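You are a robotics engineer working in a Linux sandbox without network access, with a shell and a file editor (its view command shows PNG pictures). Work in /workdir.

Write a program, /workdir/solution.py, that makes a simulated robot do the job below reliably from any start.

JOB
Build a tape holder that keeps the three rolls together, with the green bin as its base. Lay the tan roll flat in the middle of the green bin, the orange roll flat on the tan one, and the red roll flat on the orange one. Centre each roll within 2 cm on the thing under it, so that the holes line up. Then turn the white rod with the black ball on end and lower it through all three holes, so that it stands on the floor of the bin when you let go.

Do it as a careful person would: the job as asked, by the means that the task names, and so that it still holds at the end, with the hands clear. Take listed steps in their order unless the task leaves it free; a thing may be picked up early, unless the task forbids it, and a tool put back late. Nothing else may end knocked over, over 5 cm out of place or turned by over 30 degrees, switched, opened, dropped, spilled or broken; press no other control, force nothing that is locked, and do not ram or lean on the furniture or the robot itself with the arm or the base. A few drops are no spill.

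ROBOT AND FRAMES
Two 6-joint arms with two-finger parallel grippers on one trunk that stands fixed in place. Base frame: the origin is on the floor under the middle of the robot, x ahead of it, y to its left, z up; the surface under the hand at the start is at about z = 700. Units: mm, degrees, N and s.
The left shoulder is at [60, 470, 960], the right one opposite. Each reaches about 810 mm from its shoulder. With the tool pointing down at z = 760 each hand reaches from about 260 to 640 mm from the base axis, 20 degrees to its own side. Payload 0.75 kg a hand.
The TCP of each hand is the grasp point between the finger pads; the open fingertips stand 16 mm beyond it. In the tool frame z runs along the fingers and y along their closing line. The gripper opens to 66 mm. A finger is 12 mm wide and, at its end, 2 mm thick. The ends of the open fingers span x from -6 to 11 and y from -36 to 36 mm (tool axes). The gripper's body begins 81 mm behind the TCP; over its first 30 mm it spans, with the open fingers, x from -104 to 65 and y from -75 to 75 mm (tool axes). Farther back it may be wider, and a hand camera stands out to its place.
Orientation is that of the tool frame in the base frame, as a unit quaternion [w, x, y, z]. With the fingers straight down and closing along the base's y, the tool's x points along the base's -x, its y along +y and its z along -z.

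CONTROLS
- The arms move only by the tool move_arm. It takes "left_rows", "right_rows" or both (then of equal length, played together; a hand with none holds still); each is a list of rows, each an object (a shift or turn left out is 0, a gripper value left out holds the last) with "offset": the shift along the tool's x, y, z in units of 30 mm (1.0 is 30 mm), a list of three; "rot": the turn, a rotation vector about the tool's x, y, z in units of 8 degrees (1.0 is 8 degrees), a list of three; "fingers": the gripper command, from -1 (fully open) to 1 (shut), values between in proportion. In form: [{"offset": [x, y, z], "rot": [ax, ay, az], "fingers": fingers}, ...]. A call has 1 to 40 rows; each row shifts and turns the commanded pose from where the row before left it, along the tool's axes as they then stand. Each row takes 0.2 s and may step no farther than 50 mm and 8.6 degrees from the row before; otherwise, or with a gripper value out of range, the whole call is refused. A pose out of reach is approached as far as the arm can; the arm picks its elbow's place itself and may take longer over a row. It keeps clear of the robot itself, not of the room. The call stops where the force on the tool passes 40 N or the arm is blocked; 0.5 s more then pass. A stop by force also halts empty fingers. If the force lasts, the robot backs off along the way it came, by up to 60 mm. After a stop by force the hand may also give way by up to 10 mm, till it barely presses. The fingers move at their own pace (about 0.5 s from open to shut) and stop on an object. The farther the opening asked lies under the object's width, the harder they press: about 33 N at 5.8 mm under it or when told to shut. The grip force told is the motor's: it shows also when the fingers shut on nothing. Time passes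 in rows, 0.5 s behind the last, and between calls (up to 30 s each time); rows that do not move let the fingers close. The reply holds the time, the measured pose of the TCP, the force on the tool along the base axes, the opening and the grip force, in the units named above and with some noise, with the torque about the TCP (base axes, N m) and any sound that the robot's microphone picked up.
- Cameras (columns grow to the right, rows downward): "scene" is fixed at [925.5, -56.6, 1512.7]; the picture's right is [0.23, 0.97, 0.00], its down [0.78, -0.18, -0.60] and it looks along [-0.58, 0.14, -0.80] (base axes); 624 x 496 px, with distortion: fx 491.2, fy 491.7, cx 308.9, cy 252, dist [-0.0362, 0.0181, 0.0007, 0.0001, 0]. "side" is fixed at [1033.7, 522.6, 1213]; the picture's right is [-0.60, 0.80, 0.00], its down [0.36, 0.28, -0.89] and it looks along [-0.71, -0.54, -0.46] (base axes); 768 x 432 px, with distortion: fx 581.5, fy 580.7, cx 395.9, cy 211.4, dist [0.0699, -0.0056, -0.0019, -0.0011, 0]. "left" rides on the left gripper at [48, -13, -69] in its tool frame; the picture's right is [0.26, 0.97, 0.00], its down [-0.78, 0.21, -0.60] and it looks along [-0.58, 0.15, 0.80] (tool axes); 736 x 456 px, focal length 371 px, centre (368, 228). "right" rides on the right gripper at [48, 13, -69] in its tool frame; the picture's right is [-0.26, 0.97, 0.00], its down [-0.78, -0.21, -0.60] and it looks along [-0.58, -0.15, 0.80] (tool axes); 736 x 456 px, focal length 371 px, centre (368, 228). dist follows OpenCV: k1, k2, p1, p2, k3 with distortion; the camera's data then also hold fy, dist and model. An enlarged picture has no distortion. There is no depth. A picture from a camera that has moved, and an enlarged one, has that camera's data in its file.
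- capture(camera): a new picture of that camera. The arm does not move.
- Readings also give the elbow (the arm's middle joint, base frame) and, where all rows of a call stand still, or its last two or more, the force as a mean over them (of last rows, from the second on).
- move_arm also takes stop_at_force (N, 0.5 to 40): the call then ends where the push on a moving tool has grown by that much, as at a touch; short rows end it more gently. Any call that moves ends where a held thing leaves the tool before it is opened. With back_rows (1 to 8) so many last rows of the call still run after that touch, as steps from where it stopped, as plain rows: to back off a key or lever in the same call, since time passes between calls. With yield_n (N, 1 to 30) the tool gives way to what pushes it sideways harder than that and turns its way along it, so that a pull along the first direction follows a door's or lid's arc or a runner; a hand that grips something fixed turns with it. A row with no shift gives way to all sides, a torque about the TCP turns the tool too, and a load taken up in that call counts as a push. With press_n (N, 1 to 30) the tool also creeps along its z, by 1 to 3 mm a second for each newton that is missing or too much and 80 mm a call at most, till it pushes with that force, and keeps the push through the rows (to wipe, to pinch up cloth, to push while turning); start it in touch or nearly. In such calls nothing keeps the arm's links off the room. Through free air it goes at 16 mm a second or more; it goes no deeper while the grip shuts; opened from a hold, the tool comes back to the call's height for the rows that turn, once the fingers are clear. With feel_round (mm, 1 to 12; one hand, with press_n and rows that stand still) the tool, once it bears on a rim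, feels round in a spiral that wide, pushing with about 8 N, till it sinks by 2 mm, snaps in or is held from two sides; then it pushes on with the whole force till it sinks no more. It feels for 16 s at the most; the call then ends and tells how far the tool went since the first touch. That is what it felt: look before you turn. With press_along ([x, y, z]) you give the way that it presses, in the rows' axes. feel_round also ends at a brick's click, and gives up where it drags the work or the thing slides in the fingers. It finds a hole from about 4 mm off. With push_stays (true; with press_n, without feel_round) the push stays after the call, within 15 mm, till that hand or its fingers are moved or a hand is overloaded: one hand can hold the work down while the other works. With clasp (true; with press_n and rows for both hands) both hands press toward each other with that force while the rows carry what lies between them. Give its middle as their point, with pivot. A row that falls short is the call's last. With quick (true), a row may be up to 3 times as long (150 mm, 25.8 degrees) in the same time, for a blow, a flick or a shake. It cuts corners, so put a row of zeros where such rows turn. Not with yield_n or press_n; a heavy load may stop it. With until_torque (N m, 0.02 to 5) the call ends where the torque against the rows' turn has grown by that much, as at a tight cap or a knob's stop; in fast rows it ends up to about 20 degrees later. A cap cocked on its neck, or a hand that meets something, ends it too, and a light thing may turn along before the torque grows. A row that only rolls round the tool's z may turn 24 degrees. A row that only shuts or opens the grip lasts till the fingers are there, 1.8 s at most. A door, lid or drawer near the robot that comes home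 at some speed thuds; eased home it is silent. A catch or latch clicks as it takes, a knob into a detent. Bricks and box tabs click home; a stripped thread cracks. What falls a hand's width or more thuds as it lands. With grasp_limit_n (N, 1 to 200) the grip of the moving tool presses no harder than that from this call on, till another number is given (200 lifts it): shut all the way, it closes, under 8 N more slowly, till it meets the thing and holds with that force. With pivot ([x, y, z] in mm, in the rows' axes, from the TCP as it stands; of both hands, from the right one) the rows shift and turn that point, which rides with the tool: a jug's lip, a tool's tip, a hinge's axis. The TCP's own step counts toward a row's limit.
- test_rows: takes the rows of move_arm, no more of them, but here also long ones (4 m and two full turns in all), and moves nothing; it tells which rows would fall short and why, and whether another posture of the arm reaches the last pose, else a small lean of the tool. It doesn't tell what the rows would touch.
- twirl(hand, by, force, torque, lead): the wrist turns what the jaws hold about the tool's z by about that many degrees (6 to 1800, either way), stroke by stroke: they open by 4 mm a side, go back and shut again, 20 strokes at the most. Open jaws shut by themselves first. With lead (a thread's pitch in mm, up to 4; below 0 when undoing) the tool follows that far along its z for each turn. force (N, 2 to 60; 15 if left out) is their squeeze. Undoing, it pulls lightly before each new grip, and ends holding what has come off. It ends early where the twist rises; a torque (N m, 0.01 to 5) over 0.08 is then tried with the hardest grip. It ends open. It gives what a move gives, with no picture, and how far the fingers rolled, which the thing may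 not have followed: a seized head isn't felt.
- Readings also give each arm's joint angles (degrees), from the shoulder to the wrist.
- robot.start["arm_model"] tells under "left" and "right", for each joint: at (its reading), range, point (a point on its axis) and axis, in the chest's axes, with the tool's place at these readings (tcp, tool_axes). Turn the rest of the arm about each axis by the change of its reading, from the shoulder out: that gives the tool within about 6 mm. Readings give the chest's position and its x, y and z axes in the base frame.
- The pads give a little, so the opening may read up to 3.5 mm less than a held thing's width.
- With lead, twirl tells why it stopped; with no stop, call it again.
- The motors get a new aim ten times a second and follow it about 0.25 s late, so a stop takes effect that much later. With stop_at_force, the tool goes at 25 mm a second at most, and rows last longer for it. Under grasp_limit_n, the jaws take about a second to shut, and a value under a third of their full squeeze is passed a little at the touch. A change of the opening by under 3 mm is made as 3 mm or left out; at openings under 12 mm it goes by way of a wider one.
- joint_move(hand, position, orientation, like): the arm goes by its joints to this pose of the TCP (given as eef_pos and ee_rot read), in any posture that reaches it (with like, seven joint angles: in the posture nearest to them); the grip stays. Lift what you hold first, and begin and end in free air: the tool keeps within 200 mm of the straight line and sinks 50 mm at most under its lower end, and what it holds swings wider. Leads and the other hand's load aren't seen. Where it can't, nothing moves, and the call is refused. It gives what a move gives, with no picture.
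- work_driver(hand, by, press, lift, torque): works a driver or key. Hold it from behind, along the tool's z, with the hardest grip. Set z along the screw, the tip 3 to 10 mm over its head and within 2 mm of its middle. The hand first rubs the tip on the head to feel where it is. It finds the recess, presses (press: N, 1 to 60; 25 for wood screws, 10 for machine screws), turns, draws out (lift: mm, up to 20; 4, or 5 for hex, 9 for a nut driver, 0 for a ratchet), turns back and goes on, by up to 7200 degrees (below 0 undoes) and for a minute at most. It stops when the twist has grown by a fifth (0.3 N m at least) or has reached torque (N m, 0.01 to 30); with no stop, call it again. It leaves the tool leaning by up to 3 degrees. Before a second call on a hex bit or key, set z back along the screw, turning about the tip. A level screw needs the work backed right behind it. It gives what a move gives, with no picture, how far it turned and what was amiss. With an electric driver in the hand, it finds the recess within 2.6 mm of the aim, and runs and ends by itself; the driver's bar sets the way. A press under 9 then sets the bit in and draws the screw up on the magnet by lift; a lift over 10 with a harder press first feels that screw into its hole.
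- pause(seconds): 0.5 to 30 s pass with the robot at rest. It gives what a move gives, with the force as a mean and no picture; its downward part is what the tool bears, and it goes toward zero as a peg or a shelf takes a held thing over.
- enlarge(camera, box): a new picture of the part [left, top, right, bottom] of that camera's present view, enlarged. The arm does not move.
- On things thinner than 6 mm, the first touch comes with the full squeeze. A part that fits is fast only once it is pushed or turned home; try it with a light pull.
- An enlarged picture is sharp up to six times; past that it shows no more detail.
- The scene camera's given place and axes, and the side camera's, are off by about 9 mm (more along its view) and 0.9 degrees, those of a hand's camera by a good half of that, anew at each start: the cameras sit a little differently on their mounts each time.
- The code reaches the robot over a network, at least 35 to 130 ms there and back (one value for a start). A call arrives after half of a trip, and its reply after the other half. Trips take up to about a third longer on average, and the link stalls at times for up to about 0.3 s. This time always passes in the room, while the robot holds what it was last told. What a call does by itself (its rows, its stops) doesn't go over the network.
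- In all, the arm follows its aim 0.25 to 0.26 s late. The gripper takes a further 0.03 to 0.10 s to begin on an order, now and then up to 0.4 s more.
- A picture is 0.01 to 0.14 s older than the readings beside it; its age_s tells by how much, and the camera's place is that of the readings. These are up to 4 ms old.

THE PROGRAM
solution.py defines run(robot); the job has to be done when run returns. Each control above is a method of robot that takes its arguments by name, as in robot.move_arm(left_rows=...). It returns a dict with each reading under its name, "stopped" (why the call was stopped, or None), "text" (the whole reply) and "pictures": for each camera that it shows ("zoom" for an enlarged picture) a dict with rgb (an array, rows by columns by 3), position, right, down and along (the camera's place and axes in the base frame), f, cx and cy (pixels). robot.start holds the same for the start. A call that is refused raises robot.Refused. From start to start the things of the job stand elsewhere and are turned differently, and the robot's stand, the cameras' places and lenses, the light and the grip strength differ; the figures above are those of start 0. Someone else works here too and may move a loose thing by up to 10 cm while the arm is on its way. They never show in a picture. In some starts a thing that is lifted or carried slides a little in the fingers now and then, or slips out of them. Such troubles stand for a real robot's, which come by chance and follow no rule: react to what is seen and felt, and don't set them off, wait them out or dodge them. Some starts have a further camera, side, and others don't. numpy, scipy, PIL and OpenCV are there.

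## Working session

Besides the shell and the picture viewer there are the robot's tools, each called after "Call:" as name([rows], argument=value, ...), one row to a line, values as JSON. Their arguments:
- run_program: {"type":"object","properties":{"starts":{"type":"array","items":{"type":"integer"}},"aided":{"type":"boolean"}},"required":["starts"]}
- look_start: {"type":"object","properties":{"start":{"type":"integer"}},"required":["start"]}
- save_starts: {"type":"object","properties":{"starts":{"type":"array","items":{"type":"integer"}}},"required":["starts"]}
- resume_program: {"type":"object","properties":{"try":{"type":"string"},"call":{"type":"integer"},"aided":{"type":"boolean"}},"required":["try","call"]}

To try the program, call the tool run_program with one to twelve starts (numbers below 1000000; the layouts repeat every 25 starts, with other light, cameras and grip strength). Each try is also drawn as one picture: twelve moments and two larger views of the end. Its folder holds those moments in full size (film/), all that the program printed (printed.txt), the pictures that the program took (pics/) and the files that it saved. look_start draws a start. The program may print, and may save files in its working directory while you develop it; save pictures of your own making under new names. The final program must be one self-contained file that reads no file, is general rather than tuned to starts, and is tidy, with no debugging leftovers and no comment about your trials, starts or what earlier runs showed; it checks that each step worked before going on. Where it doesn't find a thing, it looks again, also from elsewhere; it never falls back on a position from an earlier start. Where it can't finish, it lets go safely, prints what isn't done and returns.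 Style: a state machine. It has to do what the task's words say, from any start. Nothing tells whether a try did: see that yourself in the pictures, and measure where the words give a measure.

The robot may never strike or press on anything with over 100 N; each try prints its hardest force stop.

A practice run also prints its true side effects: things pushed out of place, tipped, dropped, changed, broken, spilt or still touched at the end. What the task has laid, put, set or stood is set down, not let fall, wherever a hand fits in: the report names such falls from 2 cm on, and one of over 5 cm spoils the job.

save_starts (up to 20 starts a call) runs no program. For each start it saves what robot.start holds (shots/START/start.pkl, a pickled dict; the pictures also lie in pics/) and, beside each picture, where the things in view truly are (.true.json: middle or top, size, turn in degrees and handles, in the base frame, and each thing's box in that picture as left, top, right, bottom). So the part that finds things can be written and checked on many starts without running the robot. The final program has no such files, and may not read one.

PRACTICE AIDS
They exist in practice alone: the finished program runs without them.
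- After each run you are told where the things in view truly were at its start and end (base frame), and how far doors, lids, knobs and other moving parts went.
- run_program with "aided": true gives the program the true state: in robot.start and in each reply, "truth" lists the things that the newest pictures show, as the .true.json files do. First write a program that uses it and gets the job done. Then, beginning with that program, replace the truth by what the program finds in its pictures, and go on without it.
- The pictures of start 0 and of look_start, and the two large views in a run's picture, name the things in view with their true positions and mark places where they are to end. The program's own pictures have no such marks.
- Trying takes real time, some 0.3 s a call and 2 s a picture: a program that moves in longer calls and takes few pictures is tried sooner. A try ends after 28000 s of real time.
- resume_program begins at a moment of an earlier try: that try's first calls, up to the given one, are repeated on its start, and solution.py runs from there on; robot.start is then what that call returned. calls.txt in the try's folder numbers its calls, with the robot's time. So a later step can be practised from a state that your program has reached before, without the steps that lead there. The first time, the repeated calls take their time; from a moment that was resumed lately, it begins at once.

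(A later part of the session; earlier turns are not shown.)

```bash
cd /workdir; cat src/j_job.py; cat dev/diag.py
```

```text
# ---------------------------------------------------------------- the job

class State(enum.Enum):
    SURVEY = "park the arms and find the things"
    SEARCH = "look for a missing thing from elsewhere"
    PLAN = "choose the next move"
    APPROACH = "bring the open hand over the thing"
    GRASP = "take hold of it"
    LIFT = "lift it; the rod comes to hang by its ball"
    UPEND = "lean the hand while the rod hangs, then grip hard"
    CARRY = "bring it over its goal"
    ALIGN = "line it up with its goal"
    LOWER = "set it down"
    RELEASE = "let go and look at it"
    RECOVER = "see what is still in the hand after a trouble"
    SET_ASIDE = "make for the table instead, to take the thing anew"
    SINK = "lower the thing onto whatever is under it"
    WITHDRAW = "open the hand and draw it back"
    GIVE_UP = "let go safely and tell what isn't done"
    DONE = "stop"


class Job:
    MOST_TROUBLES, MOST_STEPS = 24, 320
    # A roll has ten flats. How much thicker its wall is in the fingers, by the angle from a flat.
    FLAT_WIDTH, OFF_FLAT, THICKER = 15.7, (0, 2, 4, 8, 13, 18), (0, 0.15, 0.55, 1.8, 2.8, 3.1)

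    def __init__(self, robot):
        self.world, self.troubles = World(robot), (Trouble, robot.Refused)
        self.arms = [Arm(robot, hand) for hand in HANDS]
        self.parking = {arm: parking_pose(self.world, arm) for arm in self.arms}
        self.move, self.holding, self.failed, self.dead_ends = None, False, [], 0

    def run(self):
        state, count = State.SURVEY, 0
        for step in itertools.count():
            if count > self.MOST_TROUBLES or step > self.MOST_STEPS or self.dead_ends > 2:
                state = State.GIVE_UP
            try:
                state = getattr(self, state.name.lower())()
            except self.troubles as trouble:
                print(f"Trouble in {state.name}: {trouble}")
                state, count = State.RECOVER, count + 1
            if state is State.DONE:
                return

    def park(self, arm):
        if arm.miss(self.parking[arm]) > 40:
            arm.opening = arm.OPEN
            arm.go(*route(self.world, arm, self.parking[arm]))

    def survey(self):
        self.move = None
        for arm in self.arms:
            self.park(arm)
        self.world.survey()
        if self.world.wanted is None:
            print("The tape holder is built.")
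            return State.DONE
        return State.PLAN

    def search(self):
        thing = self.world.wanted
        for arm in self.arms:
            for lookout in lookouts(arm):
                arm.go(*route(self.world, arm, lookout))
                if self.world.look_for(thing, arm):
                    return State.PLAN
            self.park(arm)
        self.dead_ends += 1
        raise Trouble(f"the {thing.name} isn't found")

    def plan(self):
        thing = self.world.wanted
        if thing is None:
            return State.SURVEY
        if not thing.found:
            return State.SEARCH
        self.move = Planner(self.world, self.arms, self.failed).choose(thing)
        if self.move is None:
            self.dead_ends += 1
            raise Trouble(f"no hand can get at the {thing.name}")
        return State.APPROACH

    def approach(self):
        world, move, arm, thing = self.world, self.move, self.move.arm, self.move.thing
        for other in self.arms:
            if other is not arm:
                self.park(other)
        planned, arm.opening = move.pick, move.opening
        arm.go(*route(world, arm, backed(move.pick, 90 if arm.sighted else 110)))
        world.refresh()
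        if np.linalg.norm(difference(move.pick, planned)) > 12:
            return State.PLAN
        world.take_bearings(arm, thing)
        if min(move.rate_pick(), move.choose_drop(move.pick)) == -np.inf:
            return State.PLAN
        arm.go(backed(move.pick, 45), step=15)
        world.take_bearings(arm, thing)
        return State.GRASP

    def grasp(self):
        move, arm = self.move, self.move.arm
        if np.hypot(*to_local(move.pick, arm.tool[:3, 3])[:2]) > 4:
            arm.settle(backed(move.pick, 45), 3)
        arm.go(move.pick, step=10)
        self.world.take_bearings(arm, move.thing)
        if not arm.settle(move.pick, 2.0) and arm.miss(move.pick) > 5:
            raise Trouble(f"the fingers don't get round the {move.thing.name}")
        self.close()
        if move.grip is WALL and move.thing.tilt < 7:
            self.find_flat()
        return State.LIFT

    def close(self):
        arm, grip = self.move.arm, self.move.grip
        arm.grip(0, grip.force)
        if not grip.least < arm.width < grip.most:
            raise Trouble(f"the fingers have no good hold on the {self.move.thing.name}")

    def check_grip(self):
        if self.move.arm.empty:
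            raise Trouble(f"the {self.move.thing.name} has left the fingers")

    def find_flat(self):
        """Shifts the grip round the ring to where the wall is thinnest in the fingers."""
        move, arm = self.move, self.move.arm
        first, angle, widths = move.grasp, 0.0, {}
        thinnest = self.FLAT_WIDTH + 0.001 * angle_between(move.pick[:3, 2], -UP) ** 2
        for left in range(5, -1, -1):
            widths[angle] = arm.width - thinnest
            flats = angle + np.arange(-18, 18, 0.5)
            errors = np.array([width - np.interp(abs(wrap(at - flats, 36)), self.OFF_FLAT, self.THICKER)
                               for at, width in widths.items()])
            flat = flats[np.argmin(np.sum(errors ** 2, axis=0) + 1e-4 * abs(flats))]
            if left == 1:
                flat = min(widths, key=widths.get)
            if abs(flat - angle) < 3 or widths[angle] < (0.3 if move.into_bin else 0.8) or not left:
                return
            angle, move.grasp = flat, pose(axes=about_z(flat)) @ first
            arm.grip(arm.width + 16)
            arm.go(move.pick, step=8)
            arm.settle(move.pick, 2.5)
            self.close()

    def lift(self):
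        move, way = self.move, self.move.way_up()
        move.thing.found = move.thing.laid = False
        move.thing.handled = self.holding = True
        move.held, move.least_ease = inverse(move.grasp), TIGHTEST
        move.arm.go(*way, step=12)
        if move.hanging:
            self.let_hang()
            return State.UPEND
        self.check_load()
        return State.CARRY

    def check_load(self):
        self.check_grip()
        self.move.held = self.world.measure(self.move.arm, self.move.thing, self.move.guesses())[0]

    def let_hang(self):
        self.check_grip()
        self.move.held = inverse(self.move.arm.tool) @ self.move.hung(self.move.arm.tool, MOST_LAG / 2)

    def upend(self):
        move, arm = self.move, self.move.arm
        move.hanging, hang = True, move.best_hang()[1]
        upright, lean = move.turning_place(hang), hang + MOST_LAG / 2 * np.sign(hang - move.hang)
        arm.grip(0, move.grip.force)
        arm.go(*route(self.world, arm, upright @ pose(axes=about_y(lean)), move.load), step=20)
        for left in range(3, -1, -1):
            self.let_hang()
            self.check_load()
            if abs(hang - move.hang) < 6 or not left:
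                break
            lean = np.clip(lean + hang - move.hang, hang - MOST_LAG, hang + MOST_LAG + 4)
            arm.go(pose(arm.tool[:3, 3], upright[:3, :3] @ about_y(lean)), step=12)
        arm.grip(0)
        move.hanging = False
        return State.CARRY

    def carry(self):
        world, move, arm = self.world, self.move, self.move.arm
        if move.choose_drop(arm.tool) == -np.inf:
            raise Trouble(f"the {move.thing.name} can't be put down as it is held")
        hover = move.way_down()[0]
        arm.go(*route(world, arm, hover, move.load))
        self.check_grip()
        world.refresh([move.thing])
        if move.spot is None and world.wanted is not move.thing:
            print(f"The {world.wanted.name} is out of place.")
            return State.SET_ASIDE
        return State.ALIGN if apart(move.way_down()[0][:3, 3], hover[:3, 3]) < 15 else State.CARRY

    def observe(self):
        move = self.move
        self.check_grip()
        move.held = self.world.relate(move.arm, move.thing, move.guesses())

    def align(self):
        move, arm = self.move, self.move.arm
        for slack in (1, 1, 1.3, 1.6, 2):
            self.observe()
            if move.rate_drop() == -np.inf:
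                return State.CARRY
            hover = move.way_down()[0]
            error = difference(hover, arm.tool)
            if np.hypot(*error[:2]) < 6 * slack and -14 < error[2] < 4 and np.linalg.norm(error[3:]) < 2.5 * slack:
                return State.LOWER
            arm.go(raised(hover, max(-error[2], 0) / 2), hover, step=10)
        raise Trouble(f"the {move.thing.name} can't be lined up")

    def lower(self):
        move, thing = self.move, self.move.thing
        way = move.way_down()
        self.descend(way[1:-1])
        aim = way[-2] @ move.held
        if thing.position[2] < aim[2, 3] + 8 and angle_between(thing.axis, aim[:3, :3] @ thing.AXIS) < 6:
            for _ in range(3):
                self.descend(move.way_down()[-1:])
                if move.is_down:
                    return State.RELEASE
        raise Trouble(f"the {thing.name} doesn't go down")

    def descend(self, way):
        arm = self.move.arm
        arm.go(*way, step=6)
        if arm.tool[2, 3] > way[-1][2, 3] + 2.5:
            arm.go(way[-1])
        self.observe()

    def release(self):
        move, arm = self.move, self.move.arm
        self.holding = False
        move.thing.found = move.thing.laid = True
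        arm.grip(arm.width + (11 if move.into_bin else 18))
        arm.go(backed(arm.tool, 55), step=10)
        self.world.inspect(arm, move.thing)
        return State.SURVEY

    def recover(self):
        move = self.move
        if move is None:
            return State.SURVEY
        move.setbacks += 1
        if not self.holding:
            self.failed.append(move.pick)
            return State.WITHDRAW if move.setbacks < 4 else State.SURVEY
        if move.setbacks > 5:
            return State.SINK
        move.arm.grip(0)
        if move.arm.empty:
            self.holding = False
            move.thing.laid = (move.arm.tool @ move.held)[2, 3] < move.goal[2] + 18
            return State.WITHDRAW
        if move.grip is BALL and move.setbacks < 3:
            return State.UPEND
        move.hanging = False
        self.check_load()
        return State.CARRY if move.setbacks < 3 else State.SET_ASIDE

    def set_aside(self):
        self.move.thing.pose = self.move.arm.tool @ self.move.held
        return State.CARRY if Planner(self.world, self.arms, self.failed).divert(self.move) else State.SINK

    def sink(self):
        move, tool = self.move, self.move.arm.tool
        self.holding, move.thing.laid, move.setbacks = False, True, 0
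        while self.world.room(move.load(tool)) > 0 and move.load(tool)[:, 2].min() > TABLE_Z:
            tool = raised(tool, -2)
        for _ in range(4):
            with contextlib.suppress(Trouble):
                move.arm.go(tool, step=6)
                break
        return State.WITHDRAW

    def withdraw(self):
        arm = self.move.arm
        arm.grip(arm.opening or self.move.grip.most + 8)
        arm.go(backed(arm.tool, 50), step=10)
        return State.SURVEY

    def give_up(self):
        steps = [self.sink] * self.holding + [self.withdraw] * (self.move is not None)
        for step in steps + [functools.partial(self.park, arm) for arm in self.arms]:
            with contextlib.suppress(*self.troubles):
                step()
        rest = self.world.order[len(self.world.holder):]
        print("Not in place:", ", ".join(thing.name for thing in rest) or "nothing")
        return State.DONE


def run(robot):
    Job(robot).run()


# ================= development hook (not part of the program)
import pickle, time, traceback
np.set_printoptions(precision=1,suppress=True,linewidth=200)
_NAMES={'tape roll':'tan roll','marking tape roll':'orange roll','warning tape roll':'red roll','parts bin':'green bin','downrod':'rod'}
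NOSIDE=False
class _Rec:
    def __init__(s,robot):
        s._r=robot;s.log=[];s.truth={};s.Refused=robot.Refused;s.start=robot.start;s.note(robot.start);s.n=0
        if NOSIDE: s.start=dict(s.start,pictures={k:v for k,v in s.start['pictures'].items() if k!='side'})
        s.log.append(('start',None,s.strip(s.start)))
    def strip(s,r):
        r=dict(r)
        if r.get('pictures'): r['pictures']={k:{a:b for a,b in p.items() if a!='rgb'} for k,p in r['pictures'].items()}
        return r
    def note(s,r):
        for t in r.get('truth') or []:
            if t['name'] in _NAMES: s.truth[_NAMES[t['name']]]=t
    def __getattr__(s,name):
        f=getattr(s._r,name)
        def call(**kw):
            try: r=f(**kw)
            except s.Refused as e:
                s.log.append((name,kw,('refused',str(e))));raise
            s.n+=1;s.note(r);s.log.append((name,kw,s.strip(r)));s.last=r
            if r.get('stopped'): print('   stopped:',r['text'][:60].replace('\n',' '),r['stopped'])
            if 'sound' in r.get('text',''): print('   SOUND',[l for l in r['text'].split('\n') if 'sound' in l])
            return r
        return call
def _report(job,rec,name,res):
    W=job.world;m=job.move;out=f'[{rec.n:3d}] {name:8s}->{res:8s}'
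    def mid(t): return t.position+(30*UP if t is W.bin else 0)
    T=rec.truth;g=np.zeros(3)
    if 'green bin' in T and W.bin.found: g=np.array(T['green bin']['centre'])-mid(W.bin)
    if name=='survey':
        out+=f' gauge{g[:2]}'
        for t in W.order:
            out+=f' {t.name.split()[0]}'+(f'{(mid(t)+g-T[t.name]["centre"]) if t.name in T else mid(t)}' if t.found else ' MISSING')
        out+=f' holder {len(W.holder)}'
    elif m is not None:
        a=m.arm;t=m.thing
        if name=='plan':
            c=a.coordinates(m.pick)
            out+=f' {t.name} {a.hand} {"spot "+str(m.spot[:2,3]) if m.spot is not None else ""} pick{c[[0,3,4,5]].round()} opening {m.opening}'
        else:
            out+=f' w{a.width} tool{a.tool[:3,3]+g}'
            if name in('approach',): out+=f' off{a.offsets} rem{a.remainder[:3]}'
            if t.name in T:
                tt=T[t.name];out+=f' true{tt["centre"]} tilt{tt["tilt"]} est-true{t.position+g-tt["centre"]} tilt{t.tilt:.1f}'
                if isinstance(t,Roll) and name=='grasp': out+=f' phase{wrap(bearing(a.tool[:3,1])-tt["yaw"]-18,36):.1f}'
                if name in('align','lower','release') and 'green bin' in T: out+=f' inbin{(np.array(tt["centre"])-T["green bin"]["centre"])@about_z(T["green bin"]["yaw"])} ph{wrap(tt["yaw"]-T["green bin"]["yaw"],36)}'
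            if name in('upend','carry'): out+=f' at{a.coordinates(a.tool)[[0,3,4,5]].round()}'
            if job.holding and t is W.rod: out+=f' hang{m.hang:.0f} ball{to_world(m.held,[82,0,0])}'
            elif job.holding: out+=f' held{m.held[:3,3]} ax{m.held[:3,:3]@t.AXIS*57.3}'
    print(out)
_run=run
def run(robot):
    rec=_Rec(robot);t0=time.process_time()
    for st in State:
        name=st.name.lower()
        if hasattr(Job,name) and not hasattr(getattr(Job,name),'wrapped'):
            def wrap_(f,name):
                def g(self):
                    res='TROUBLE'
                    try:
                        r=f(self);res=r.name;return r
                    finally:
                        try: _report(self,self.world.robot,name,res)
                        except Exception as e: print('report failed',repr(e))
                g.wrapped=True;return g
            setattr(Job,name,wrap_(getattr(Job,name),name))
    if not hasattr(Job.close,'wrapped'):
        _close=Job.close
        def close(self):
            try: _close(self)
            finally:
                m=self.move;T=self.world.robot.truth.get(m.thing.name)
                if isinstance(m.thing,Roll) and T: print(f'      probe w{m.arm.width} phase{wrap(bearing(m.arm.tool[:3,1])-T["yaw"]-18,36):.1f}')
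        close.wrapped=True;Job.close=close
    if getattr(robot,'replay',None) is True: return _run(rec)
    import io
    buf=io.StringIO()
    try:
        with contextlib.redirect_stdout(buf): _run(rec)
    except Exception: buf.write('CRASH '+traceback.format_exc()[-700:])
    finally:
        open('diag.txt','w').write(buf.getvalue())
        print('\n'.join(l[:150] for l in buf.getvalue().split('CRASH')[0].split('\n') if l and l[0] not in '[ ' or 'SOUND' in l)[-900:],*buf.getvalue().split('CRASH')[1:])
        print('cpu %.0f s'%(time.process_time()-t0),'side' in rec.start['pictures'])
        pickle.dump(rec.log,open('log.pkl','wb'))
```

```bash
cd /workdir; cat dev/brief.sh; cat dev/ctx.sh; ls runs | tail -20; cat runs/020_start2/diag.txt | cut -c1-230
```

```text
#!/bin/bash
# brief view: plans, troubles, surveys' holder count, sounds
for r in "$@"; do echo "== $r"; grep -E '^\[ *[0-9]+\] plan|^Trouble|^The|^Not|CRASH|SOUND|stopped' /workdir/runs/$r/diag.txt | sed -E 's/ +/ /g; s/\[ /[/g; s/\.([] ])/\1/g; s/plan ->APPROACH//; s/stopped: time.*stopped in/stopped in/; s/ opening [0-9]+//' | cut -c1-130 | uniq -c | sed 's/^ *1 //' ; done
#!/bin/bash
# ctx.sh RUN fromcall tocall
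awk -v a=$2 -v b=$3 '{ if (match($0,/^\[ *[0-9]+\]/)) {n=substr($0,2,RLENGTH-2)+0}; if (n>=a && n<=b) print }' /workdir/runs/$1/diag.txt | grep -v '^Trouble.*was stopped' | sed -E 's/ rem\[[^]]*\]//; s/\.0([],])/\1/g; s/ +/ /g; s/\[ /[/g; s/ \]/]/g; s/, / /g; s/stopped: time.*stopped in/stopped in/; s/\(the readings.*//; s/; the commanded.*//; s/\.([] ])/\1/g; s/ opening [0-9]+//; s/green\[0 0 0\] //' | cut -c1-${W:-190}
018_start38
018_start4
018_start5
018_start6
019_start19
019_start22
019_start26
019_start3
019_start35
019_start4
020_start0
020_start11
020_start12
020_start13
020_start2
020_start5
020_start6
020_start7
020_start8
020_start9
[  9] survey  ->PLAN     gauge[ 4.1 -4.6] green[0. 0. 0.] tan[-0.5 -0.   0. ] orange[0.  0.5 0. ] red[-0.6  0.6  0. ] rod[-0.8  0.3  0. ] holder 1
[  9] plan    ->APPROACH tan roll left  pick[455.  46.  -0.  -0.] opening 44
[ 16] approach->GRASP    w44.0 tool[424.7 183.4 776.2] off[-0.8 -0.   0.3  2.7 -0.6  1.3] rem[ 0.  0. -0.] true[379.0, 184.0, 724.0] tilt0 est-true[-0.1  0.5  0. ] tilt0.0
      probe w15.8 phase-1.1
[ 19] grasp   ->LIFT     w15.8 tool[423.6 187.7 728.9] true[380.0, 184.0, 724.0] tilt0 est-true[-0.9  0.4  0. ] tilt0.0 phase-1.1
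[ 21] lift    ->CARRY    w15.8 tool[422.2 188.3 761.5] true[378.0, 184.0, 757.0] tilt1 est-true[ 0.2  0.8 -0.4] tilt0.8 held[  0.9 -44.1   5.3] ax[  0.2   0.1 -57.3]
[ 26] carry   ->ALIGN    w15.8 tool[362.8   6.3 832.5] true[367.0, -40.0, 827.0] tilt9 est-true[ 10.7 224.5 -70.4] tilt0.8 at[555. -63.   3.  -8.] held[  0.9 -44.1   5.3] ax[  0.2   0.1 -57.3]
[ 31] align   ->LOWER    w15.8 tool[362.3   3.9 809.2] true[367.0, -39.0, 804.0] tilt8 est-true[ 0.5 -0.8  1.1] tilt8.1 inbin[ 0.2 -1.  74. ] ph1.0 held[  0.5 -43.8   5.9] ax[  0.3  -0.1 -57.3]
[ 37] lower   ->RELEASE  w15.8 tool[357.8   7.8 735.8] true[363.0, -36.0, 730.0] tilt0 est-true[-0.4  0.3  0.5] tilt0.1 inbin[-0.8 -1.2  0. ] ph1.0 held[  0.9 -43.7   5.6] ax[ -0.2  -0.5 -57.3]
[ 41] release ->SURVEY   w26.8 tool[357.5   6.4 789.9] true[363.0, -32.0, 730.0] tilt0 est-true[-0.3  0.2  0.3] tilt0.0 inbin[ 0.2 -1.   0. ] ph1.0
[ 46] survey  ->PLAN     gauge[-1.3  0.6] green[0. 0. 0.] tan[-0.6  0.1  0.3] orange[-0.2  0.3 -0. ] red[-0.8  0.4 -0. ] rod[-1.  -0.7 -0. ] holder 2
[ 46] plan    ->APPROACH orange roll right  pick[392. -63.   0.   0.] opening 44
[ 54] approach->GRASP    w44.0 tool[ 411.9 -295.2  778.7] off[-0.7  0.1 -0.2  1.   0.6 -0.8] rem[ 0.1 -0.   0. ] true[367.0, -300.0, 725.0] tilt0 est-true[-0.2  0.8 -0. ] tilt0.0
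      probe w15.8 phase-0.0
[ 57] grasp   ->LIFT     w15.8 tool[ 411.5 -297.5  732.6] true[368.0, -300.0, 725.0] tilt0 est-true[-1.2  0.6 -0. ] tilt0.0 phase-0.0
[ 59] lift    ->CARRY    w15.8 tool[ 408.3 -297.9  762.8] true[364.0, -300.0, 756.0] tilt1 est-true[-0.3  0.4  1. ] tilt1.9 held[ 2.1 44.5  6.4] ax[ -0.6  -0.8 -57.3]
[ 64] carry   ->ALIGN    w15.8 tool[357.4   8.7 828.9] true[367.0, -33.0, 823.0] tilt8 est-true[  -3.9 -268.4  -66. ] tilt1.9 at[ 565. -129.   -2.    7.] held[ 2.1 44.5  6.4] ax[ -0.6  -0.8 -57.3]
[ 69] align   ->LOWER    w15.8 tool[353.4  11.4 816.2] true[361.0, -30.0, 809.0] tilt8 est-true[ 0.7 -2.5  2.1] tilt8.0 inbin[-1.4 -3.3 79. ] ph1.0 held[ 1.9 44.4  6.7] ax[ -0.7  -0.7 -57.3]
[ 76] lower   ->RELEASE  w15.8 tool[352.   12.9 788.9] true[358.0, -28.0, 779.0] tilt0 est-true[ 1.1 -2.8  2.3] tilt0.1 inbin[-1.8 -1.3 49. ] ph0.0 held[ 1.1 44.5  6.6] ax[ -0.   -1.3 -57.3]
[ 80] release ->SURVEY   w26.8 tool[352.1   8.1 830.4] true[358.0, -28.0, 779.0] tilt0 est-true[ 0.6 -2.6  0.3] tilt0.0 inbin[-1.8 -1.3 49. ] ph0.0
[ 84] survey  ->PLAN     gauge[-1.4 -0.9] green[0. 0. 0.] tan[ 4.8 -2.6  0.3] orange[-0.3 -1.8  0.3] red[-0.9 -1.1 -0. ] rod[-1.1 -2.2 -0. ] holder 3
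[ 84] plan    ->APPROACH red roll right  pick[562. 139.  -0.   0.] opening 44
[ 91] approach->GRASP    w43.8 tool[ 583.5 -270.7  777.5] off[-0.5  0.5 -1.1  0.9  1.1 -1. ] rem[0.6 0.2 0.1] true[625.0, -288.0, 724.0] tilt0 est-true[-0.7 -1.5  0. ] tilt0.0
      probe w18.0 phase-9.1
      probe w18.8 phase17.0
      probe w15.8 phase1.9
[104] grasp   ->LIFT     w15.8 tool[ 595.4 -255.2  731.3] true[623.0, -289.0, 724.0] tilt0 est-true[ 1.3 -0.5 -0. ] tilt0.0 phase1.9
[106] lift    ->CARRY    w15.8 tool[ 591.2 -254.9  756.9] true[619.0, -288.0, 749.0] tilt1 est-true[-0.1 -1.5  1.1] tilt0.2 held[ 2.2 44.4  6.3] ax[ -1.   -0.5 -57.3]
[106] carry   ->TROUBLE  w15.8 tool[ 591.2 -254.9  756.9] true[619.0, -288.0, 749.0] tilt1 est-true[-0.1 -1.5  1.1] tilt0.2 at[575. 166.   1.  -1.] held[ 2.2 44.4  6.3] ax[ -1.   -0.5 -57.3]
Trouble in CARRY: the right arm has no clear way to where it is to go
[108] recover ->CARRY    w15.8 tool[ 591.3 -254.9  757.5] true[619.0, -288.0, 749.0] tilt1 est-true[ 0.1 -1.5  1.7] tilt0.2 held[ 2.2 44.4  6.3] ax[ -1.   -0.5 -57.3]
[108] carry   ->TROUBLE  w15.8 tool[ 591.3 -254.9  757.5] true[619.0, -288.0, 749.0] tilt1 est-true[ 0.1 -1.5  1.7] tilt0.2 at[575. 166.   1.  -1.] held[ 2.2 44.4  6.3] ax[ -1.   -0.5 -57.3]
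Trouble in CARRY: the right arm has no clear way to where it is to go
[110] recover ->CARRY    w15.8 tool[ 591.3 -255.3  757.9] true[619.0, -288.0, 750.0] tilt1 est-true[ 0.  -1.9  1.1] tilt0.2 held[ 2.2 44.4  6.3] ax[ -1.   -0.5 -57.3]
[110] carry   ->TROUBLE  w15.8 tool[ 591.3 -255.3  757.9] true[619.0, -288.0, 750.0] tilt1 est-true[ 0.  -1.9  1.1] tilt0.2 at[575. 166.   1.  -1.] held[ 2.2 44.4  6.3] ax[ -1.   -0.5 -57.3]
Trouble in CARRY: the right arm has no clear way to where it is to go
[112] recover ->SET_ASIDE w15.8 tool[ 591.4 -255.4  758.7] true[619.0, -289.0, 750.0] tilt1 est-true[ 0.1 -1.   1.9] tilt0.2 held[ 2.2 44.4  6.3] ax[ -1.   -0.5 -57.3]
[112] set_aside->CARRY    w15.8 tool[ 591.4 -255.4  758.7] true[619.0, -289.0, 750.0] tilt1 est-true[ 0.1 -1.   1.9] tilt0.2 held[ 2.2 44.4  6.3] ax[ -1.   -0.5 -57.3]
[115] carry   ->ALIGN    w15.8 tool[ 490.  -185.8  766.8] true[532.0, -196.0, 759.0] tilt1 est-true[ 87.1 -94.   -7.1] tilt0.2 at[517. 139.   0.  -1.] held[ 2.2 44.4  6.3] ax[ -1.   -0.5 -57.3]
[117] align   ->LOWER    w15.8 tool[ 489.2 -186.9  767.1] true[532.0, -196.0, 760.0] tilt1 est-true[-0.  -1.2 -0.1] tilt0.5 inbin[133.4 199.2  30. ] ph-6.0 held[ 1.6 44.   7.5] ax[ -0.6   0.4 -57.3]
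[124] lower   ->RELEASE  w15.8 tool[ 489.1 -183.   732. ] true[532.0, -191.0, 724.0] tilt0 est-true[ 0.1 -1.8  0.7] tilt0.2 inbin[128.5 198.3  -6. ] ph-6.0 held[ 1.6 44.   7.5] ax[ -0.5   0.3 -57.3]
[128] release ->SURVEY   w33.8 tool[ 489.  -184.3  784.3] true[532.0, -191.0, 724.0] tilt0 est-true[ 0.2 -1.9 -0. ] tilt0.0 inbin[128.5 198.3  -6. ] ph-6.0
[132] survey  ->PLAN     gauge[-1.3 -0.9] green[0. 0. 0.] tan[ 4.5 -2.1  0.3] orange[-0.3 -1.8  0.3] red[-0.7 -1.3  0. ] rod[-1.1 -2.2 -0. ] holder 3
[132] plan    ->APPROACH red roll right  pick[555.   6.   0.   0.] opening 44
[138] approach->GRASP    w43.8 tool[ 512.1 -151.8  777.1] off[-0.7  0.1 -0.2  1.2  0.5 -0.9] rem[-0.1 -0.1 -0. ] true[532.0, -191.0, 724.0] tilt0 est-true[-0.7 -1.3  0. ] tilt0.0
      probe w17.8 phase-7.9
      probe w18.6 phase15.4
      probe w15.8 phase-0.6
[150] grasp   ->LIFT     w15.8 tool[ 533.4 -148.3  730.8] true[534.0, -191.0, 724.0] tilt0 est-true[-2.7 -1.3  0. ] tilt0.0 phase-0.6
[152] lift    ->CARRY    w15.8 tool[ 529.2 -149.6  757.3] true[530.0, -192.0, 751.0] tilt2 est-true[-1.  -2.  -0.7] tilt1.5 held[  2.  -44.2   7.5] ax[ -0.1  -0.2 -57.3]
[156] carry   ->ALIGN    w15.8 tool[340.5   8.1 873.3] true[362.0, -31.0, 867.0] tilt1 est-true[ 167.2 -163.3 -116.7] tilt1.5 at[556.  29.   1.  -1.] held[  2.  -44.2   7.5] ax[ -0.1  -0.2 -57.3]
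[158] align   ->LOWER    w15.8 tool[340.8   8.  873.9] true[361.0, -31.0, 867.0] tilt1 est-true[ 0.2 -0.4  0.3] tilt1.0 inbin[  0.6   2.1 137. ] ph-13.0 held[  2.2 -44.3   7.2] ax[ -0.3  -0.1 -57.3]
[165] lower   ->RELEASE  w15.8 tool[340.5  11.4 835.9] true[361.0, -28.0, 828.0] tilt0 est-true[-0.1  0.1  0.5] tilt0.2 inbin[-2.3  1.6 98. ] ph-14.0 held[  2.1 -44.3   7.2] ax[ -0.4   0.1 -57.3]
[169] release ->SURVEY   w33.8 tool[341.4  13.2 888.9] true[361.0, -27.0, 828.0] tilt0 est-true[-0.4 -0.7  0.3] tilt0.0 inbin[-3.3  1.4 98. ] ph-14.0
[172] survey  ->PLAN     gauge[-1.2  0.3] green[0. 0. 0.] tan[3.8 0.7 0.3] orange[-0.4 -0.5  0.3] red[-0.3 -0.9  0.3] rod[-0.6 -0.4 -0. ] holder 4
[172] plan    ->APPROACH rod left  pick[496.  -1.  -0.  -0.] opening 56
[179] approach->GRASP    w55.8 tool[497.8 237.4 765.3] off[-1.  -0.3  0.3  2.6 -0.2  1.2] rem[-0.1  0.1 -0. ] true[569.0, 204.0, 721.0] tilt0 est-true[-0.7 -2.1 -0. ] tilt0.0
[182] grasp   ->LIFT     w38.9 tool[499.  236.8 722.2] true[569.0, 204.0, 721.0] tilt0 est-true[-0.7 -2.1 -0. ] tilt0.0
[183] lift    ->UPEND    w37.8 tool[498.6 240.7 906.8] true[492.0, 241.0, 825.0] tilt93 est-true[  76.3  -39.1 -104. ] tilt0.0 hang12 ball[ 3. -0.  2.]
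[190] upend   ->CARRY    w37.4 tool[444.3 171.8 924.4] true[452.0, 151.0, 848.0] tilt104 est-true[-9.7  1.5 -1.1] tilt76.5 at[ 486. -120.    0.   54.] hang41 ball[ 1.1  1.5 -0.9]
[194] carry   ->ALIGN    w37.4 tool[ 366.5  -26.4 1068.6] true[375.0, -30.0, 987.0] tilt90 est-true[  67.4  182.6 -140.1] tilt76.5 at[ 583. -133.   -1.   41.] hang41 ball[ 1.1  1.5 -0.9]
[199] align   ->LOWER    w37.4 tool[ 359.5  -27.9 1053.4] true[361.0, -28.0, 974.0] tilt90 est-true[-0.5 -1.  -0.9] tilt88.9 inbin[ -2.3   1.6 244. ] ph1.0 hang40 ball[ 1.6  0.4 -0.9]
[205] lower   ->RELEASE  w37.4 tool[363.6 -28.2 885.5] true[363.0, -28.0, 806.0] tilt90 est-true[-0.  -0.6 -0.8] tilt89.9 inbin[-2.7  3.6 76. ] ph-1.0 hang39 ball[ 1.5  0.5 -0.8]
[209] release ->SURVEY   w55.4 tool[376.2   1.7 926.4] true[361.0, -27.0, 806.0] tilt90 est-true[ 0.6 -0.1  0. ] tilt89.3 inbin[-3.3  1.4 76. ] ph9.0
The tape holder is built.
[212] survey  ->DONE     gauge[-1.3  0.3] green[0. 0. 0.] tan[3.4 1.3 0.3] orange[-0.4 -0.8  0.3] red[-0.2 -1.   0.3] rod[ 0.3 -0.4 -0.3] holder 5
```

```bash
cd /workdir; cat runs/020_start5/diag.txt | cut -c1-230
```

```text
[  9] survey  ->PLAN     gauge[2.  2.9] green[0. 0. 0.] tan[-2.  -1.2  0. ] orange[ 2. -0.  0.] red[1.8 0.7 0. ] rod[-1.5  0.   0. ] holder 1
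[  9] plan    ->APPROACH tan roll left  pick[345. -59.  -0.   0.] opening 44
[ 15] approach->GRASP    w43.9 tool[334.6 266.4 773.3] off[-0.4 -0.4  0.4 -1.7  0.4  1.1] rem[ 0.1  0.2 -0. ] true[324.0, 312.0, 724.0] tilt0 est-true[-1.7 -1.6  0. ] tilt0.0
      probe w18.4 phase10.9
      probe w16.3 phase-4.3
      probe w15.8 phase-6.9
[ 26] grasp   ->LIFT     w15.8 tool[328.8 266.5 730.4] true[325.0, 314.0, 724.0] tilt0 est-true[-3.4 -3.8 -0. ] tilt0.0 phase-6.9
[ 28] lift    ->CARRY    w15.8 tool[329.5 265.9 763.1] true[326.0, 313.0, 757.0] tilt1 est-true[-1.7 -2.7 -0.5] tilt0.9 held[ 1.1 44.8  6.4] ax[ -0.4   0.3 -57.3]
[ 31] carry   ->ALIGN    w15.8 tool[433.5  64.  834.1] true[483.0, 100.0, 819.0] tilt7 est-true[-158.7  210.6  -62.5] tilt0.9 at[551.  15.   2.  -7.] held[ 1.1 44.8  6.4] ax[ -0.4   0.3 -57.3]
[ 39] align   ->LOWER    w15.8 tool[434.2  62.1 816.7] true[473.0, 82.0, 801.0] tilt8 est-true[0.4 0.5 0.6] tilt7.6 inbin[ 1.8 -1.3 71. ] ph1.0 held[ 2.8 44.7 13.3] ax[ -1.6   0.7 -57.3]
[ 45] lower   ->RELEASE  w15.8 tool[435.6  60.6 743.1] true[475.0, 83.0, 730.0] tilt1 est-true[-0.2 -0.2  0.8] tilt0.7 inbin[-0.1 -1.   0. ] ph0.0 held[ 2.7 44.7 13.2] ax[ -1.4   0.7 -57.3]
[ 49] release ->SURVEY   w26.7 tool[434.8  61.1 798.3] true[474.0, 83.0, 730.0] tilt0 est-true[-0.2 -0.2  0.3] tilt0.0 inbin[-0.1 -1.   0. ] ph0.0
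[ 53] survey  ->PLAN     gauge[3.3 1.4] green[0. 0. 0.] tan[-0.4 -0.4  0.3] orange[ 1.8 -0.3 -0. ] red[ 2.  -0.2 -0. ] rod[-1.7 -0.4 -0. ] holder 2
[ 53] plan    ->APPROACH orange roll right  pick[441.  59.   0. -30.] opening 44
[ 60] approach->GRASP    w43.9 tool[ 371.9 -166.8  786.5] off[ 1.3 -0.3  1.1 -1.6 -1.2 -0.5] rem[-0.  -0.1 -0. ] true[376.0, -215.0, 725.0] tilt0 est-true[ 1.3 -0.7  0. ] tilt0.0
      probe w15.8 phase2.3
[ 63] grasp   ->LIFT     w15.8 tool[ 392.5 -173.4  749.3] true[377.0, -215.0, 725.0] tilt0 est-true[ 0.3 -0.7  0. ] tilt0.0 phase2.3
[ 65] lift    ->CARRY    w15.8 tool[ 388.2 -174.6  780.2] true[373.0, -216.0, 757.0] tilt0 est-true[ 1.7 -1.  -0.9] tilt0.4 held[ 11.3 -44.4  21.6] ax[-28.4   0.1 -49.8]
[ 69] carry   ->ALIGN    w15.8 tool[428.7  83.  848.6] true[475.0, 78.0, 828.0] tilt9 est-true[ -99.6 -295.1  -71.9] tilt0.4 at[661. -24.  -3. -36.] held[ 11.3 -44.4  21.6] ax[-28.4   0.1 -49.8]
[ 74] align   ->LOWER    w15.8 tool[427.7  85.6 831.9] true[471.0, 83.0, 805.0] tilt7 est-true[-0.1 -0.6  0.9] tilt7.4 inbin[ 2.8 -1.4 75. ] ph-1.0 held[ 11.4 -44.3  21.5] ax[-28.3   0.  -49.8]
[ 81] lower   ->RELEASE  w15.8 tool[431.   87.2 804.8] true[475.0, 80.0, 779.0] tilt0 est-true[0.  1.  1.6] tilt0.3 inbin[-0.7  2.1 49. ] ph-2.0 held[ 11.1 -44.5  21.6] ax[-28.4   0.2 -49.8]
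[ 85] release ->SURVEY   w26.8 tool[425.1  58.1 850.8] true[475.0, 80.0, 779.0] tilt0 est-true[-0.5 -0.2  0.3] tilt0.0 inbin[-0.7  2.1 49. ] ph-2.0
[ 89] survey  ->PLAN     gauge[3.2 1.8] green[0. 0. 0.] tan[-0.4 -0.2  0.3] orange[-0.6 -0.1  0.3] red[1.4 0.7 0. ] rod[-1.7  0.3  0. ] holder 3
[ 89] plan    ->APPROACH red roll right  pick[586. 148.   0.  30.] opening 44
[ 94] approach->GRASP    w43.8 tool[ 582.4 -245.6  783.6] off[ 0.6 -1.2  2.3 -0.6 -2.7 -1.2] rem[0.3 0.1 0.1] true[562.0, -197.0, 724.0] tilt0 est-true[1.4 0.7 0. ] tilt0.0
      probe w16.5 phase-5.1
[100] grasp   ->LIFT     w16.5 tool[ 598.4 -224.6  747.3] true[562.0, -198.0, 724.0] tilt0 est-true[1.4 1.7 0. ] tilt0.0 phase-5.1
[102] lift    ->CARRY    w16.3 tool[ 593.7 -228.7  771.7] true[557.0, -203.0, 748.0] tilt1 est-true[ 1.4  1.1 -0.2] tilt0.8 held[ -9.5 -44.1  22.3] ax[ 28.5  -0.6 -49.7]
   stopped: time: 157.3 left_eef_pos: [314.9, 567.9, 1005.9] left_ee_rot stopped in row 37 (right hand): the force on the tool passed its limit at 40 N (the readings are from after the stop); the commanded pose is now the measured
[104] carry   ->TROUBLE  w16.3 tool[493.2 -13.4 870.8] true[499.0, 26.0, 847.0] tilt8 est-true[  59.4 -227.9  -99.2] tilt0.8 at[ 626. -121.    0.   22.] held[ -9.5 -44.1  22.3] ax[ 28.5  -0.6 -49.7]
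Trouble in CARRY: the right arm was stopped in row 37 (right hand): the force on the tool passed its limit at 40 N (the readings are from after the stop); the commanded pose is now the measured one
[106] recover ->CARRY    w16.3 tool[490.9 -16.4 860.5] true[496.0, 23.0, 836.0] tilt8 est-true[ 4.   3.4 -0.7] tilt8.0 held[ -9.3 -44.1  22.8] ax[ 28.2  -0.7 -49.9]
   stopped: time: 160.4 left_eef_pos: [314.9, 567.9, 1005.9] left_ee_rot stopped in row 3 (right hand): the force on the tool passed its limit at 40 N (the readings are from after the stop); the commanded pose is now the measured 
[107] carry   ->TROUBLE  w16.3 tool[490.7 -17.9 868.1] true[496.0, 22.0, 843.0] tilt8 est-true[ 4.   4.4 -7.7] tilt8.0 at[ 621. -121.   -1.   22.] held[ -9.3 -44.1  22.8] ax[ 28.2  -0.7 -49.9]
Trouble in CARRY: the right arm was stopped in row 3 (right hand): the force on the tool passed its limit at 40 N (the readings are from after the stop); the commanded pose is now the measured one
[109] recover ->CARRY    w16.3 tool[490.8 -17.8 868. ] true[496.0, 22.0, 843.0] tilt8 est-true[ 3.9  3.  -0.1] tilt8.0 held[ -9.3 -44.1  22.8] ax[ 28.2  -0.7 -49.9]
   stopped: time: 163.8 left_eef_pos: [314.9, 567.8, 1005.8] left_ee_rot stopped in row 5 (right hand): the force on the tool passed its limit at 40 N (the readings are from after the stop); the commanded pose is now the measured 
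[110] carry   ->TROUBLE  w16.3 tool[491.  -10.6 876.9] true[493.0, 29.0, 852.0] tilt7 est-true[ 6.9 -4.  -9.1] tilt8.0 at[ 626. -125.   -1.   22.] held[ -9.3 -44.1  22.8] ax[ 28.2  -0.7 -49.9]
Trouble in CARRY: the right arm was stopped in row 5 (right hand): the force on the tool passed its limit at 40 N (the readings are from after the stop); the commanded pose is now the measured one
[112] recover ->SET_ASIDE w16.3 tool[491.3 -11.  876.7] true[494.0, 29.0, 852.0] tilt7 est-true[ 3.4  3.3 -0.3] tilt7.1 held[ -9.3 -44.1  22.8] ax[ 28.2  -0.8 -49.9]
[112] set_aside->CARRY    w16.3 tool[491.3 -11.  876.7] true[494.0, 29.0, 852.0] tilt7 est-true[ 3.4  3.3 -0.3] tilt7.1 held[ -9.3 -44.1  22.8] ax[ 28.2  -0.8 -49.9]
   stopped: time: 167.3 left_eef_pos: [315.0, 567.8, 1005.8] left_ee_rot stopped in row 5 (right hand): the force on the tool passed its limit at 40 N (the readings are from after the stop); the commanded pose is now the measured 
[113] carry   ->TROUBLE  w16.3 tool[488.5 -18.8 867.7] true[491.0, 21.0, 843.0] tilt8 est-true[ 6.4 11.3  8.7] tilt7.1 at[ 619. -125.   -2.   22.] held[ -9.3 -44.1  22.8] ax[ 28.2  -0.8 -49.9]
Trouble in CARRY: the right arm was stopped in row 5 (right hand): the force on the tool passed its limit at 40 N (the readings are from after the stop); the commanded pose is now the measured one
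[115] recover ->SET_ASIDE w16.3 tool[488.4 -18.7 867.1] true[491.0, 22.0, 842.0] tilt8 est-true[ 3.6  2.2 -0.7] tilt8.1 held[ -9.3 -44.1  22.8] ax[ 28.1  -0.8 -49.9]
[115] set_aside->CARRY    w16.3 tool[488.4 -18.7 867.1] true[491.0, 22.0, 842.0] tilt8 est-true[ 3.6  2.2 -0.7] tilt8.1 held[ -9.3 -44.1  22.8] ax[ 28.1  -0.8 -49.9]
[118] carry   ->ALIGN    w16.3 tool[ 428.9 -206.2  786.5] true[446.0, -163.0, 765.0] tilt1 est-true[ 48.6 187.2  76.3] tilt8.1 at[ 450. -129.    1.   30.] held[ -9.3 -44.1  22.8] ax[ 28.1  -0.8 -49.9]
[123] align   ->LOWER    w16.3 tool[ 425.4 -205.8  782.8] true[438.0, -164.0, 759.0] tilt1 est-true[2.  0.6 0.6] tilt0.9 inbin[ 69.9 238.6  29. ] ph17.0 held[ -9.2 -44.1  22.9] ax[ 28.   -0.8 -50. ]
[129] lower   ->RELEASE  w16.2 tool[ 426.9 -207.2  748.6] true[440.0, -166.0, 724.0] tilt0 est-true[1.3 1.  0.9] tilt0.2 inbin[ 68.2 240.9  -6. ] ph17.0 held[ -9.  -44.1  22.8] ax[ 27.9  -0.7 -50. ]
[133] release ->SURVEY   w34.2 tool[ 399.7 -201.6  795.4] true[440.0, -166.0, 724.0] tilt0 est-true[ 1.2 -0.1  0. ] tilt0.0 inbin[ 68.2 240.9  -6. ] ph17.0
[137] survey  ->PLAN     gauge[3.2 1.8] green[0. 0. 0.] tan[-0.2 -0.3  0.3] orange[-0.6 -0.1  0.3] red[ 1.  -0.1  0. ] rod[-1.7  0.3  0. ] holder 3
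[137] plan    ->APPROACH red roll right  pick[ 445. -130.   -0.   30.] opening 44
[143] approach->GRASP    w43.9 tool[ 402.3 -203.1  783.3] off[ 0.7 -0.8  1.4 -1.2 -2.2 -0.9] rem[-0.  -0.1 -0. ] true[440.0, -166.0, 724.0] tilt0 est-true[ 1.1 -0.3  0. ] tilt0.0
      probe w17.7 phase-8.5
      probe w19.6 phase-13.9
      probe w16.5 phase-1.4
[154] grasp   ->LIFT     w16.5 tool[ 428.4 -207.6  745.5] true[435.0, -164.0, 724.0] tilt0 est-true[ 6.1 -2.3  0. ] tilt0.0 phase-1.4
[156] lift    ->CARRY    w16.5 tool[ 427.3 -212.7  773.2] true[434.0, -170.0, 751.0] tilt1 est-true[1.  0.4 0.1] tilt0.8 held[ -9.2 -44.   19.6] ax[ 28.6  -0.1 -49.7]
[159] carry   ->ALIGN    w15.8 tool[493.7  42.  881.6] true[471.0, 81.0, 858.0] tilt3 est-true[ -36.  -250.6 -106.9] tilt0.8 at[ 668. -160.   -0.   30.] held[ -9.2 -44.   19.6] ax[ 28.6  -0.1 -49.7]
[164] align   ->LOWER    w15.8 tool[494.9  40.3 878.9] true[475.0, 80.0, 856.0] tilt0 est-true[-0.5 -0.2  0.3] tilt0.3 inbin[ -0.7   2.1 126. ] ph-14.0 held[ -7.8 -44.2  21.7] ax[ 25.1  -0.7 -51.5]
[171] lower   ->RELEASE  w15.8 tool[494.4  43.1 850.8] true[475.0, 83.0, 828.0] tilt0 est-true[-0.9 -0.1  0.6] tilt0.2 inbin[-1.1 -0.9 98. ] ph-14.0 held[ -7.9 -44.2  21.7] ax[ 25.3  -0.8 -51.4]
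[175] release ->SURVEY   w33.8 tool[472.8  28.6 900.2] true[475.0, 83.0, 828.0] tilt0 est-true[-1.  -0.6  0.3] tilt0.0 inbin[-1.1 -0.9 98. ] ph-14.0
[179] survey  ->PLAN     gauge[3.1 1.4] green[0. 0. 0.] tan[-0.6 -0.5  0.3] orange[-0.7 -0.4  0.3] red[-1.1 -0.5  0.3] rod[-1.6 -0.1  0. ] holder 4
[179] plan    ->APPROACH rod left  pick[ 494. -137.   -8.   10.] opening 56
[184] approach->GRASP    w55.6 tool[496.5 232.4 766.9] off[ 0.4 -1.5  2.  -2.4 -1.5  3.8] rem[-0.2  0.1 -0.1] true[470.0, 298.0, 721.0] tilt0 est-true[-1.7  0.5  0. ] tilt0.0
[187] grasp   ->LIFT     w38.9 tool[490.3 221.2 722.6] true[469.0, 298.0, 721.0] tilt0 est-true[-0.7  0.5  0. ] tilt0.0
[188] lift    ->UPEND    w38.4 tool[489.7 226.  909.3] true[474.0, 240.0, 829.0] tilt79 est-true[  -5.7   58.5 -108. ] tilt0.0 hang20 ball[3. 0. 4.]
[192] upend   ->CARRY    w37.8 tool[521.6 302.7 919.9] true[537.0, 284.0, 841.0] tilt106 est-true[ 1.2  6.2 -3.9] tilt73.4 at[ 489. -150.    0.   41.] hang25 ball[-5.   0.4  1.3]
[194] carry   ->ALIGN    w37.8 tool[ 476.7   80.3 1066.6] true[470.0, 85.0, 982.0] tilt89 est-true[  68.2  205.2 -144.9] tilt73.4 at[ 570. -149.   -4.   25.] hang25 ball[-5.   0.4  1.3]
[199] align   ->LOWER    w37.8 tool[ 476.2   75.9 1053.2] true[476.0, 82.0, 972.0] tilt90 est-true[-1.9 -2.1 -4.3] tilt89.7 inbin[ -2.    0.3 242. ] ph1.0 hang24 ball[-5.1  1.   1.6]
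[205] lower   ->RELEASE  w37.8 tool[476.7  79.  890.5] true[476.0, 82.0, 806.0] tilt91 est-true[ 0.8 -1.8  0.2] tilt88.3 inbin[-2.   0.3 76. ] ph-15.0 hang23 ball[-4.   0.6  0.8]
[209] release ->SURVEY   w55.8 tool[472.   99.4 941.6] true[476.0, 81.0, 806.0] tilt90 est-true[0.7 1.9 0.3] tilt88.2 inbin[-1.8  1.3 76. ] ph-6.0
The tape holder is built.
[212] survey  ->DONE     gauge[3.1 1.2] green[0. 0. 0.] tan[-1.3 -1.5  0.3] orange[-0.6 -0.8  0.3] red[-1.1 -0.6  0.3] rod[0.5 1.5 0.3] holder 5
```

```bash
cd /workdir/dev; ls; cat replay.py; cat v2.py; cat v3.py; cat t11.py
```

```text
a.png
brief.sh
build.sh
c1.py
c2.py
c3.py
c4.py
cases.py
colstat.py
common.py
ctx.sh
diag.py
dump.py
exp_base.py
exp_lean.py
f1.py
k1.py
kin0.py
m0.png
m1.png
m2.png
mont.py
mot.py
pics.py
plot.py
r1.py
r2.py
r3.py
r4.py
r5.py
r6.py
r7.py
replay.py
show.sh
sid.py
sub.py
summ.py
t1.py
t10.py
t11.py
t12.py
t2.py
t3.py
t4.py
t5.py
t6.py
t7.py
t8.py
t9.py
v1.py
v2.py
v3.py
"""usage: from replay import *; job=replay('runs/011_start1', upto=call number)"""
import sys;sys.path.insert(0,'/workdir/dev')
from common import *
import common
from PIL import Image
class Stop(BaseException): pass
class Player:
    replay=True
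    class Refused(Exception): pass
    def __init__(s,d,upto=10**9):
        s.d=d;s.log=pickle.load(open(d+'/log.pkl','rb'));s.n=0;s.upto=upto
        fs=sorted(glob.glob(d+'/pics/*.png'),key=lambda f:int(os.path.basename(f).split('_')[0]))
        s.files={(0,os.path.basename(f)[4:-4]):f for f in fs if os.path.basename(f).startswith('000_')}
        rest=[f for f in fs if not os.path.basename(f).startswith('000_')]
        calls=[(n,next(iter(l[2]['pictures']))) for n,l in enumerate(s.log) if l[0] in('capture','enlarge') and isinstance(l[2],dict)]
        assert len(calls)==len(rest),(len(calls),len(rest))
        s.files.update(zip(calls,rest));s.start=s.reply(0)
    def reply(s,n):
        r=dict(s.log[n][2])
        if r.get('pictures'):
            ps={}
            for k,p in r['pictures'].items():
                f=s.files.get((n,k))
                ps[k]=dict(p,rgb=np.array(Image.open(f).convert('RGB'))) if f else p
            r['pictures']=ps
        return r
    def __getattr__(s,name):
        def call(**kw):
            if s.n>=s.upto or s.n+1>=len(s.log): raise Stop('end')
            if s.log[s.n+1][0]!=name: raise Stop(f'diverged at {s.n+1}: {name} vs {s.log[s.n+1][0]}')
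            s.n+=1
            if isinstance(s.log[s.n][2],tuple): raise s.Refused(s.log[s.n][2][1])
            return s.reply(s.n)
        return call
def replay(d,upto=10**9,src=None):
    """runs the solution that made the run (src file) or the current sources; gives namespace and job"""
    ns={}
    code=open(src).read() if src else ''.join(open(f).read() for f in sorted(glob.glob('/workdir/src/*.py')))+open('/workdir/dev/diag.py').read()
    exec(compile(code,'sol','exec'),ns)
    keep={}
    init=ns['Job'].__init__
    def new(self,robot): keep['job']=self;init(self,robot)
    ns['Job'].__init__=new
    try: ns['run'](Player(d,upto))
    except Stop as e: print('replay:',e)
    return ns,keep['job']
"""v2.py RUN a b name: every fit that involves the thing between calls a and b"""
from replay import *
import io,contextlib
d='/workdir/runs/'+sys.argv[1];a,b=int(sys.argv[2]),int(sys.argv[3]);name=sys.argv[4]
ns={};exec(compile(open(d+'/solution.py').read(),'sol','exec'),ns)
P=Player(d,b);F=ns['Fit'];init=F.__init__;ims=[];out=[];labels=[]
def new(self,sights,free,reaches,*x,**k):
    init(self,sights,free,reaches,*x,**k)
    ms=[m for m in self.matches if name in m.thing.name]
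    if P.n>=a and ms:
        t=ms[0].thing
        out.append(f'{P.n} {self.before[t][:3,3] if t in free else None} -> {t.position} yaw {bearing(t.pose[:3,0]):.1f} {[(m.good(),m.expected,round(float(m.scale.mean()),1) if len(m.scale) else 0) for m in ms]} {reaches}')
        for m in ms:
            if m.view.focal[0]>800: ims.append(draw(m.view,[m]));labels.append(str(P.n))
F.__init__=new
with contextlib.redirect_stdout(io.StringIO()):
    try: ns['run'](P)
    except Stop: pass
print('\n'.join(out))
mont(ims[-6:],3,'/tmp/m.png',labels[-6:])
from replay import *
P=Player('/workdir/runs/020_start11');W=World(P);g=W.views['scene'].gains;print(g)
v=View(P.reply(132)['pictures']['zoom'],Body(np.eye(4)),g)
crop=(slice(120,440),slice(100,520))
hsv=cv2.cvtColor(v.rgb,cv2.COLOR_RGB2HSV)
ims=[np.clip(v.rgb[crop][:,:,::-1]*255*1.8,0,255).astype(np.uint8)]
for m in (v.likeness('green'),v.likeness('bin'),(hsv[...,0]-100)/100,hsv[...,1],v.likeness('black')): ims.append(cv2.cvtColor((np.clip(m[crop],0,1)*255).astype(np.uint8),cv2.COLOR_GRAY2BGR))
mont(ims,3,'/tmp/m.png',['rgb','green','bin','hue100-200','sat','black'],1.4)
for y in range(352,392,3): print(y,(v.rgb[y,215]*255).round(),hsv[y,215].round(2))
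for y in range(175,225,4): print(y,(v.rgb[y,180]*255).round(),hsv[y,180].round(2))
import sys;sys.path.insert(0,'/workdir/dev')
from common import *
class Fake:
    def __init__(s,n,side=True):
        s.start=pickle.load(open(f'shots/{n}/start.pkl','rb'));TT=[]
        if not side: s.start['pictures'].pop('side',None)
        for f in glob.glob(f'shots/{n}/pics/*.true.json'): TT+=json.load(open(f))['things']
        s.T=true_things(TT)
    def capture(s,camera): return s.start
def rigid(A,B):
    a,b=A-A.mean(0),B-B.mean(0);ang=np.arctan2(np.sum(a[:,0]*b[:,1]-a[:,1]*b[:,0]),np.sum(a*b));R=about_z(np.degrees(ang))[:2,:2]
    return B.mean(0)-A.mean(0),np.degrees(ang),b-a@R.T
if __name__=='__main__':
  ims=[]
  for n in range(33):
    for side in (True,False):
        r=Fake(n,side);t0=time.time();W=World(r);W.survey();un=[t for t in W.order if not t.found or t.tilt>0.1]
        ks=[(k,t) for k,t in zip(('bin','tan','orange','red','rod'),W.order) if t.found and k in r.T]
        sh,an,res=rigid(np.array([r.T[k].position[:2] for k,t in ks]),np.array([t.position[:2] for k,t in ks]))
        print(n,side,'unseen',[t.name for t in un],'shift',sh,'%.2f'%an,'res',np.linalg.norm(res,axis=1),'yaw',[round(wrap(bearing(t.pose[:3,0])-r.T[k].t['yaw']-an,180 if k=='bin' else 360),1) for k,t in ks if k in('bin','rod')],'%.1fs'%(time.time()-t0))
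        if n<12:
            im=np.dstack([np.clip(W.bare*5,0,255),np.clip(W.bare*5,0,255),255*(W.tidy==0)]).astype(np.uint8);ims.append(im)
  mont(ims,4,'dev/a.png',scale=1)
```

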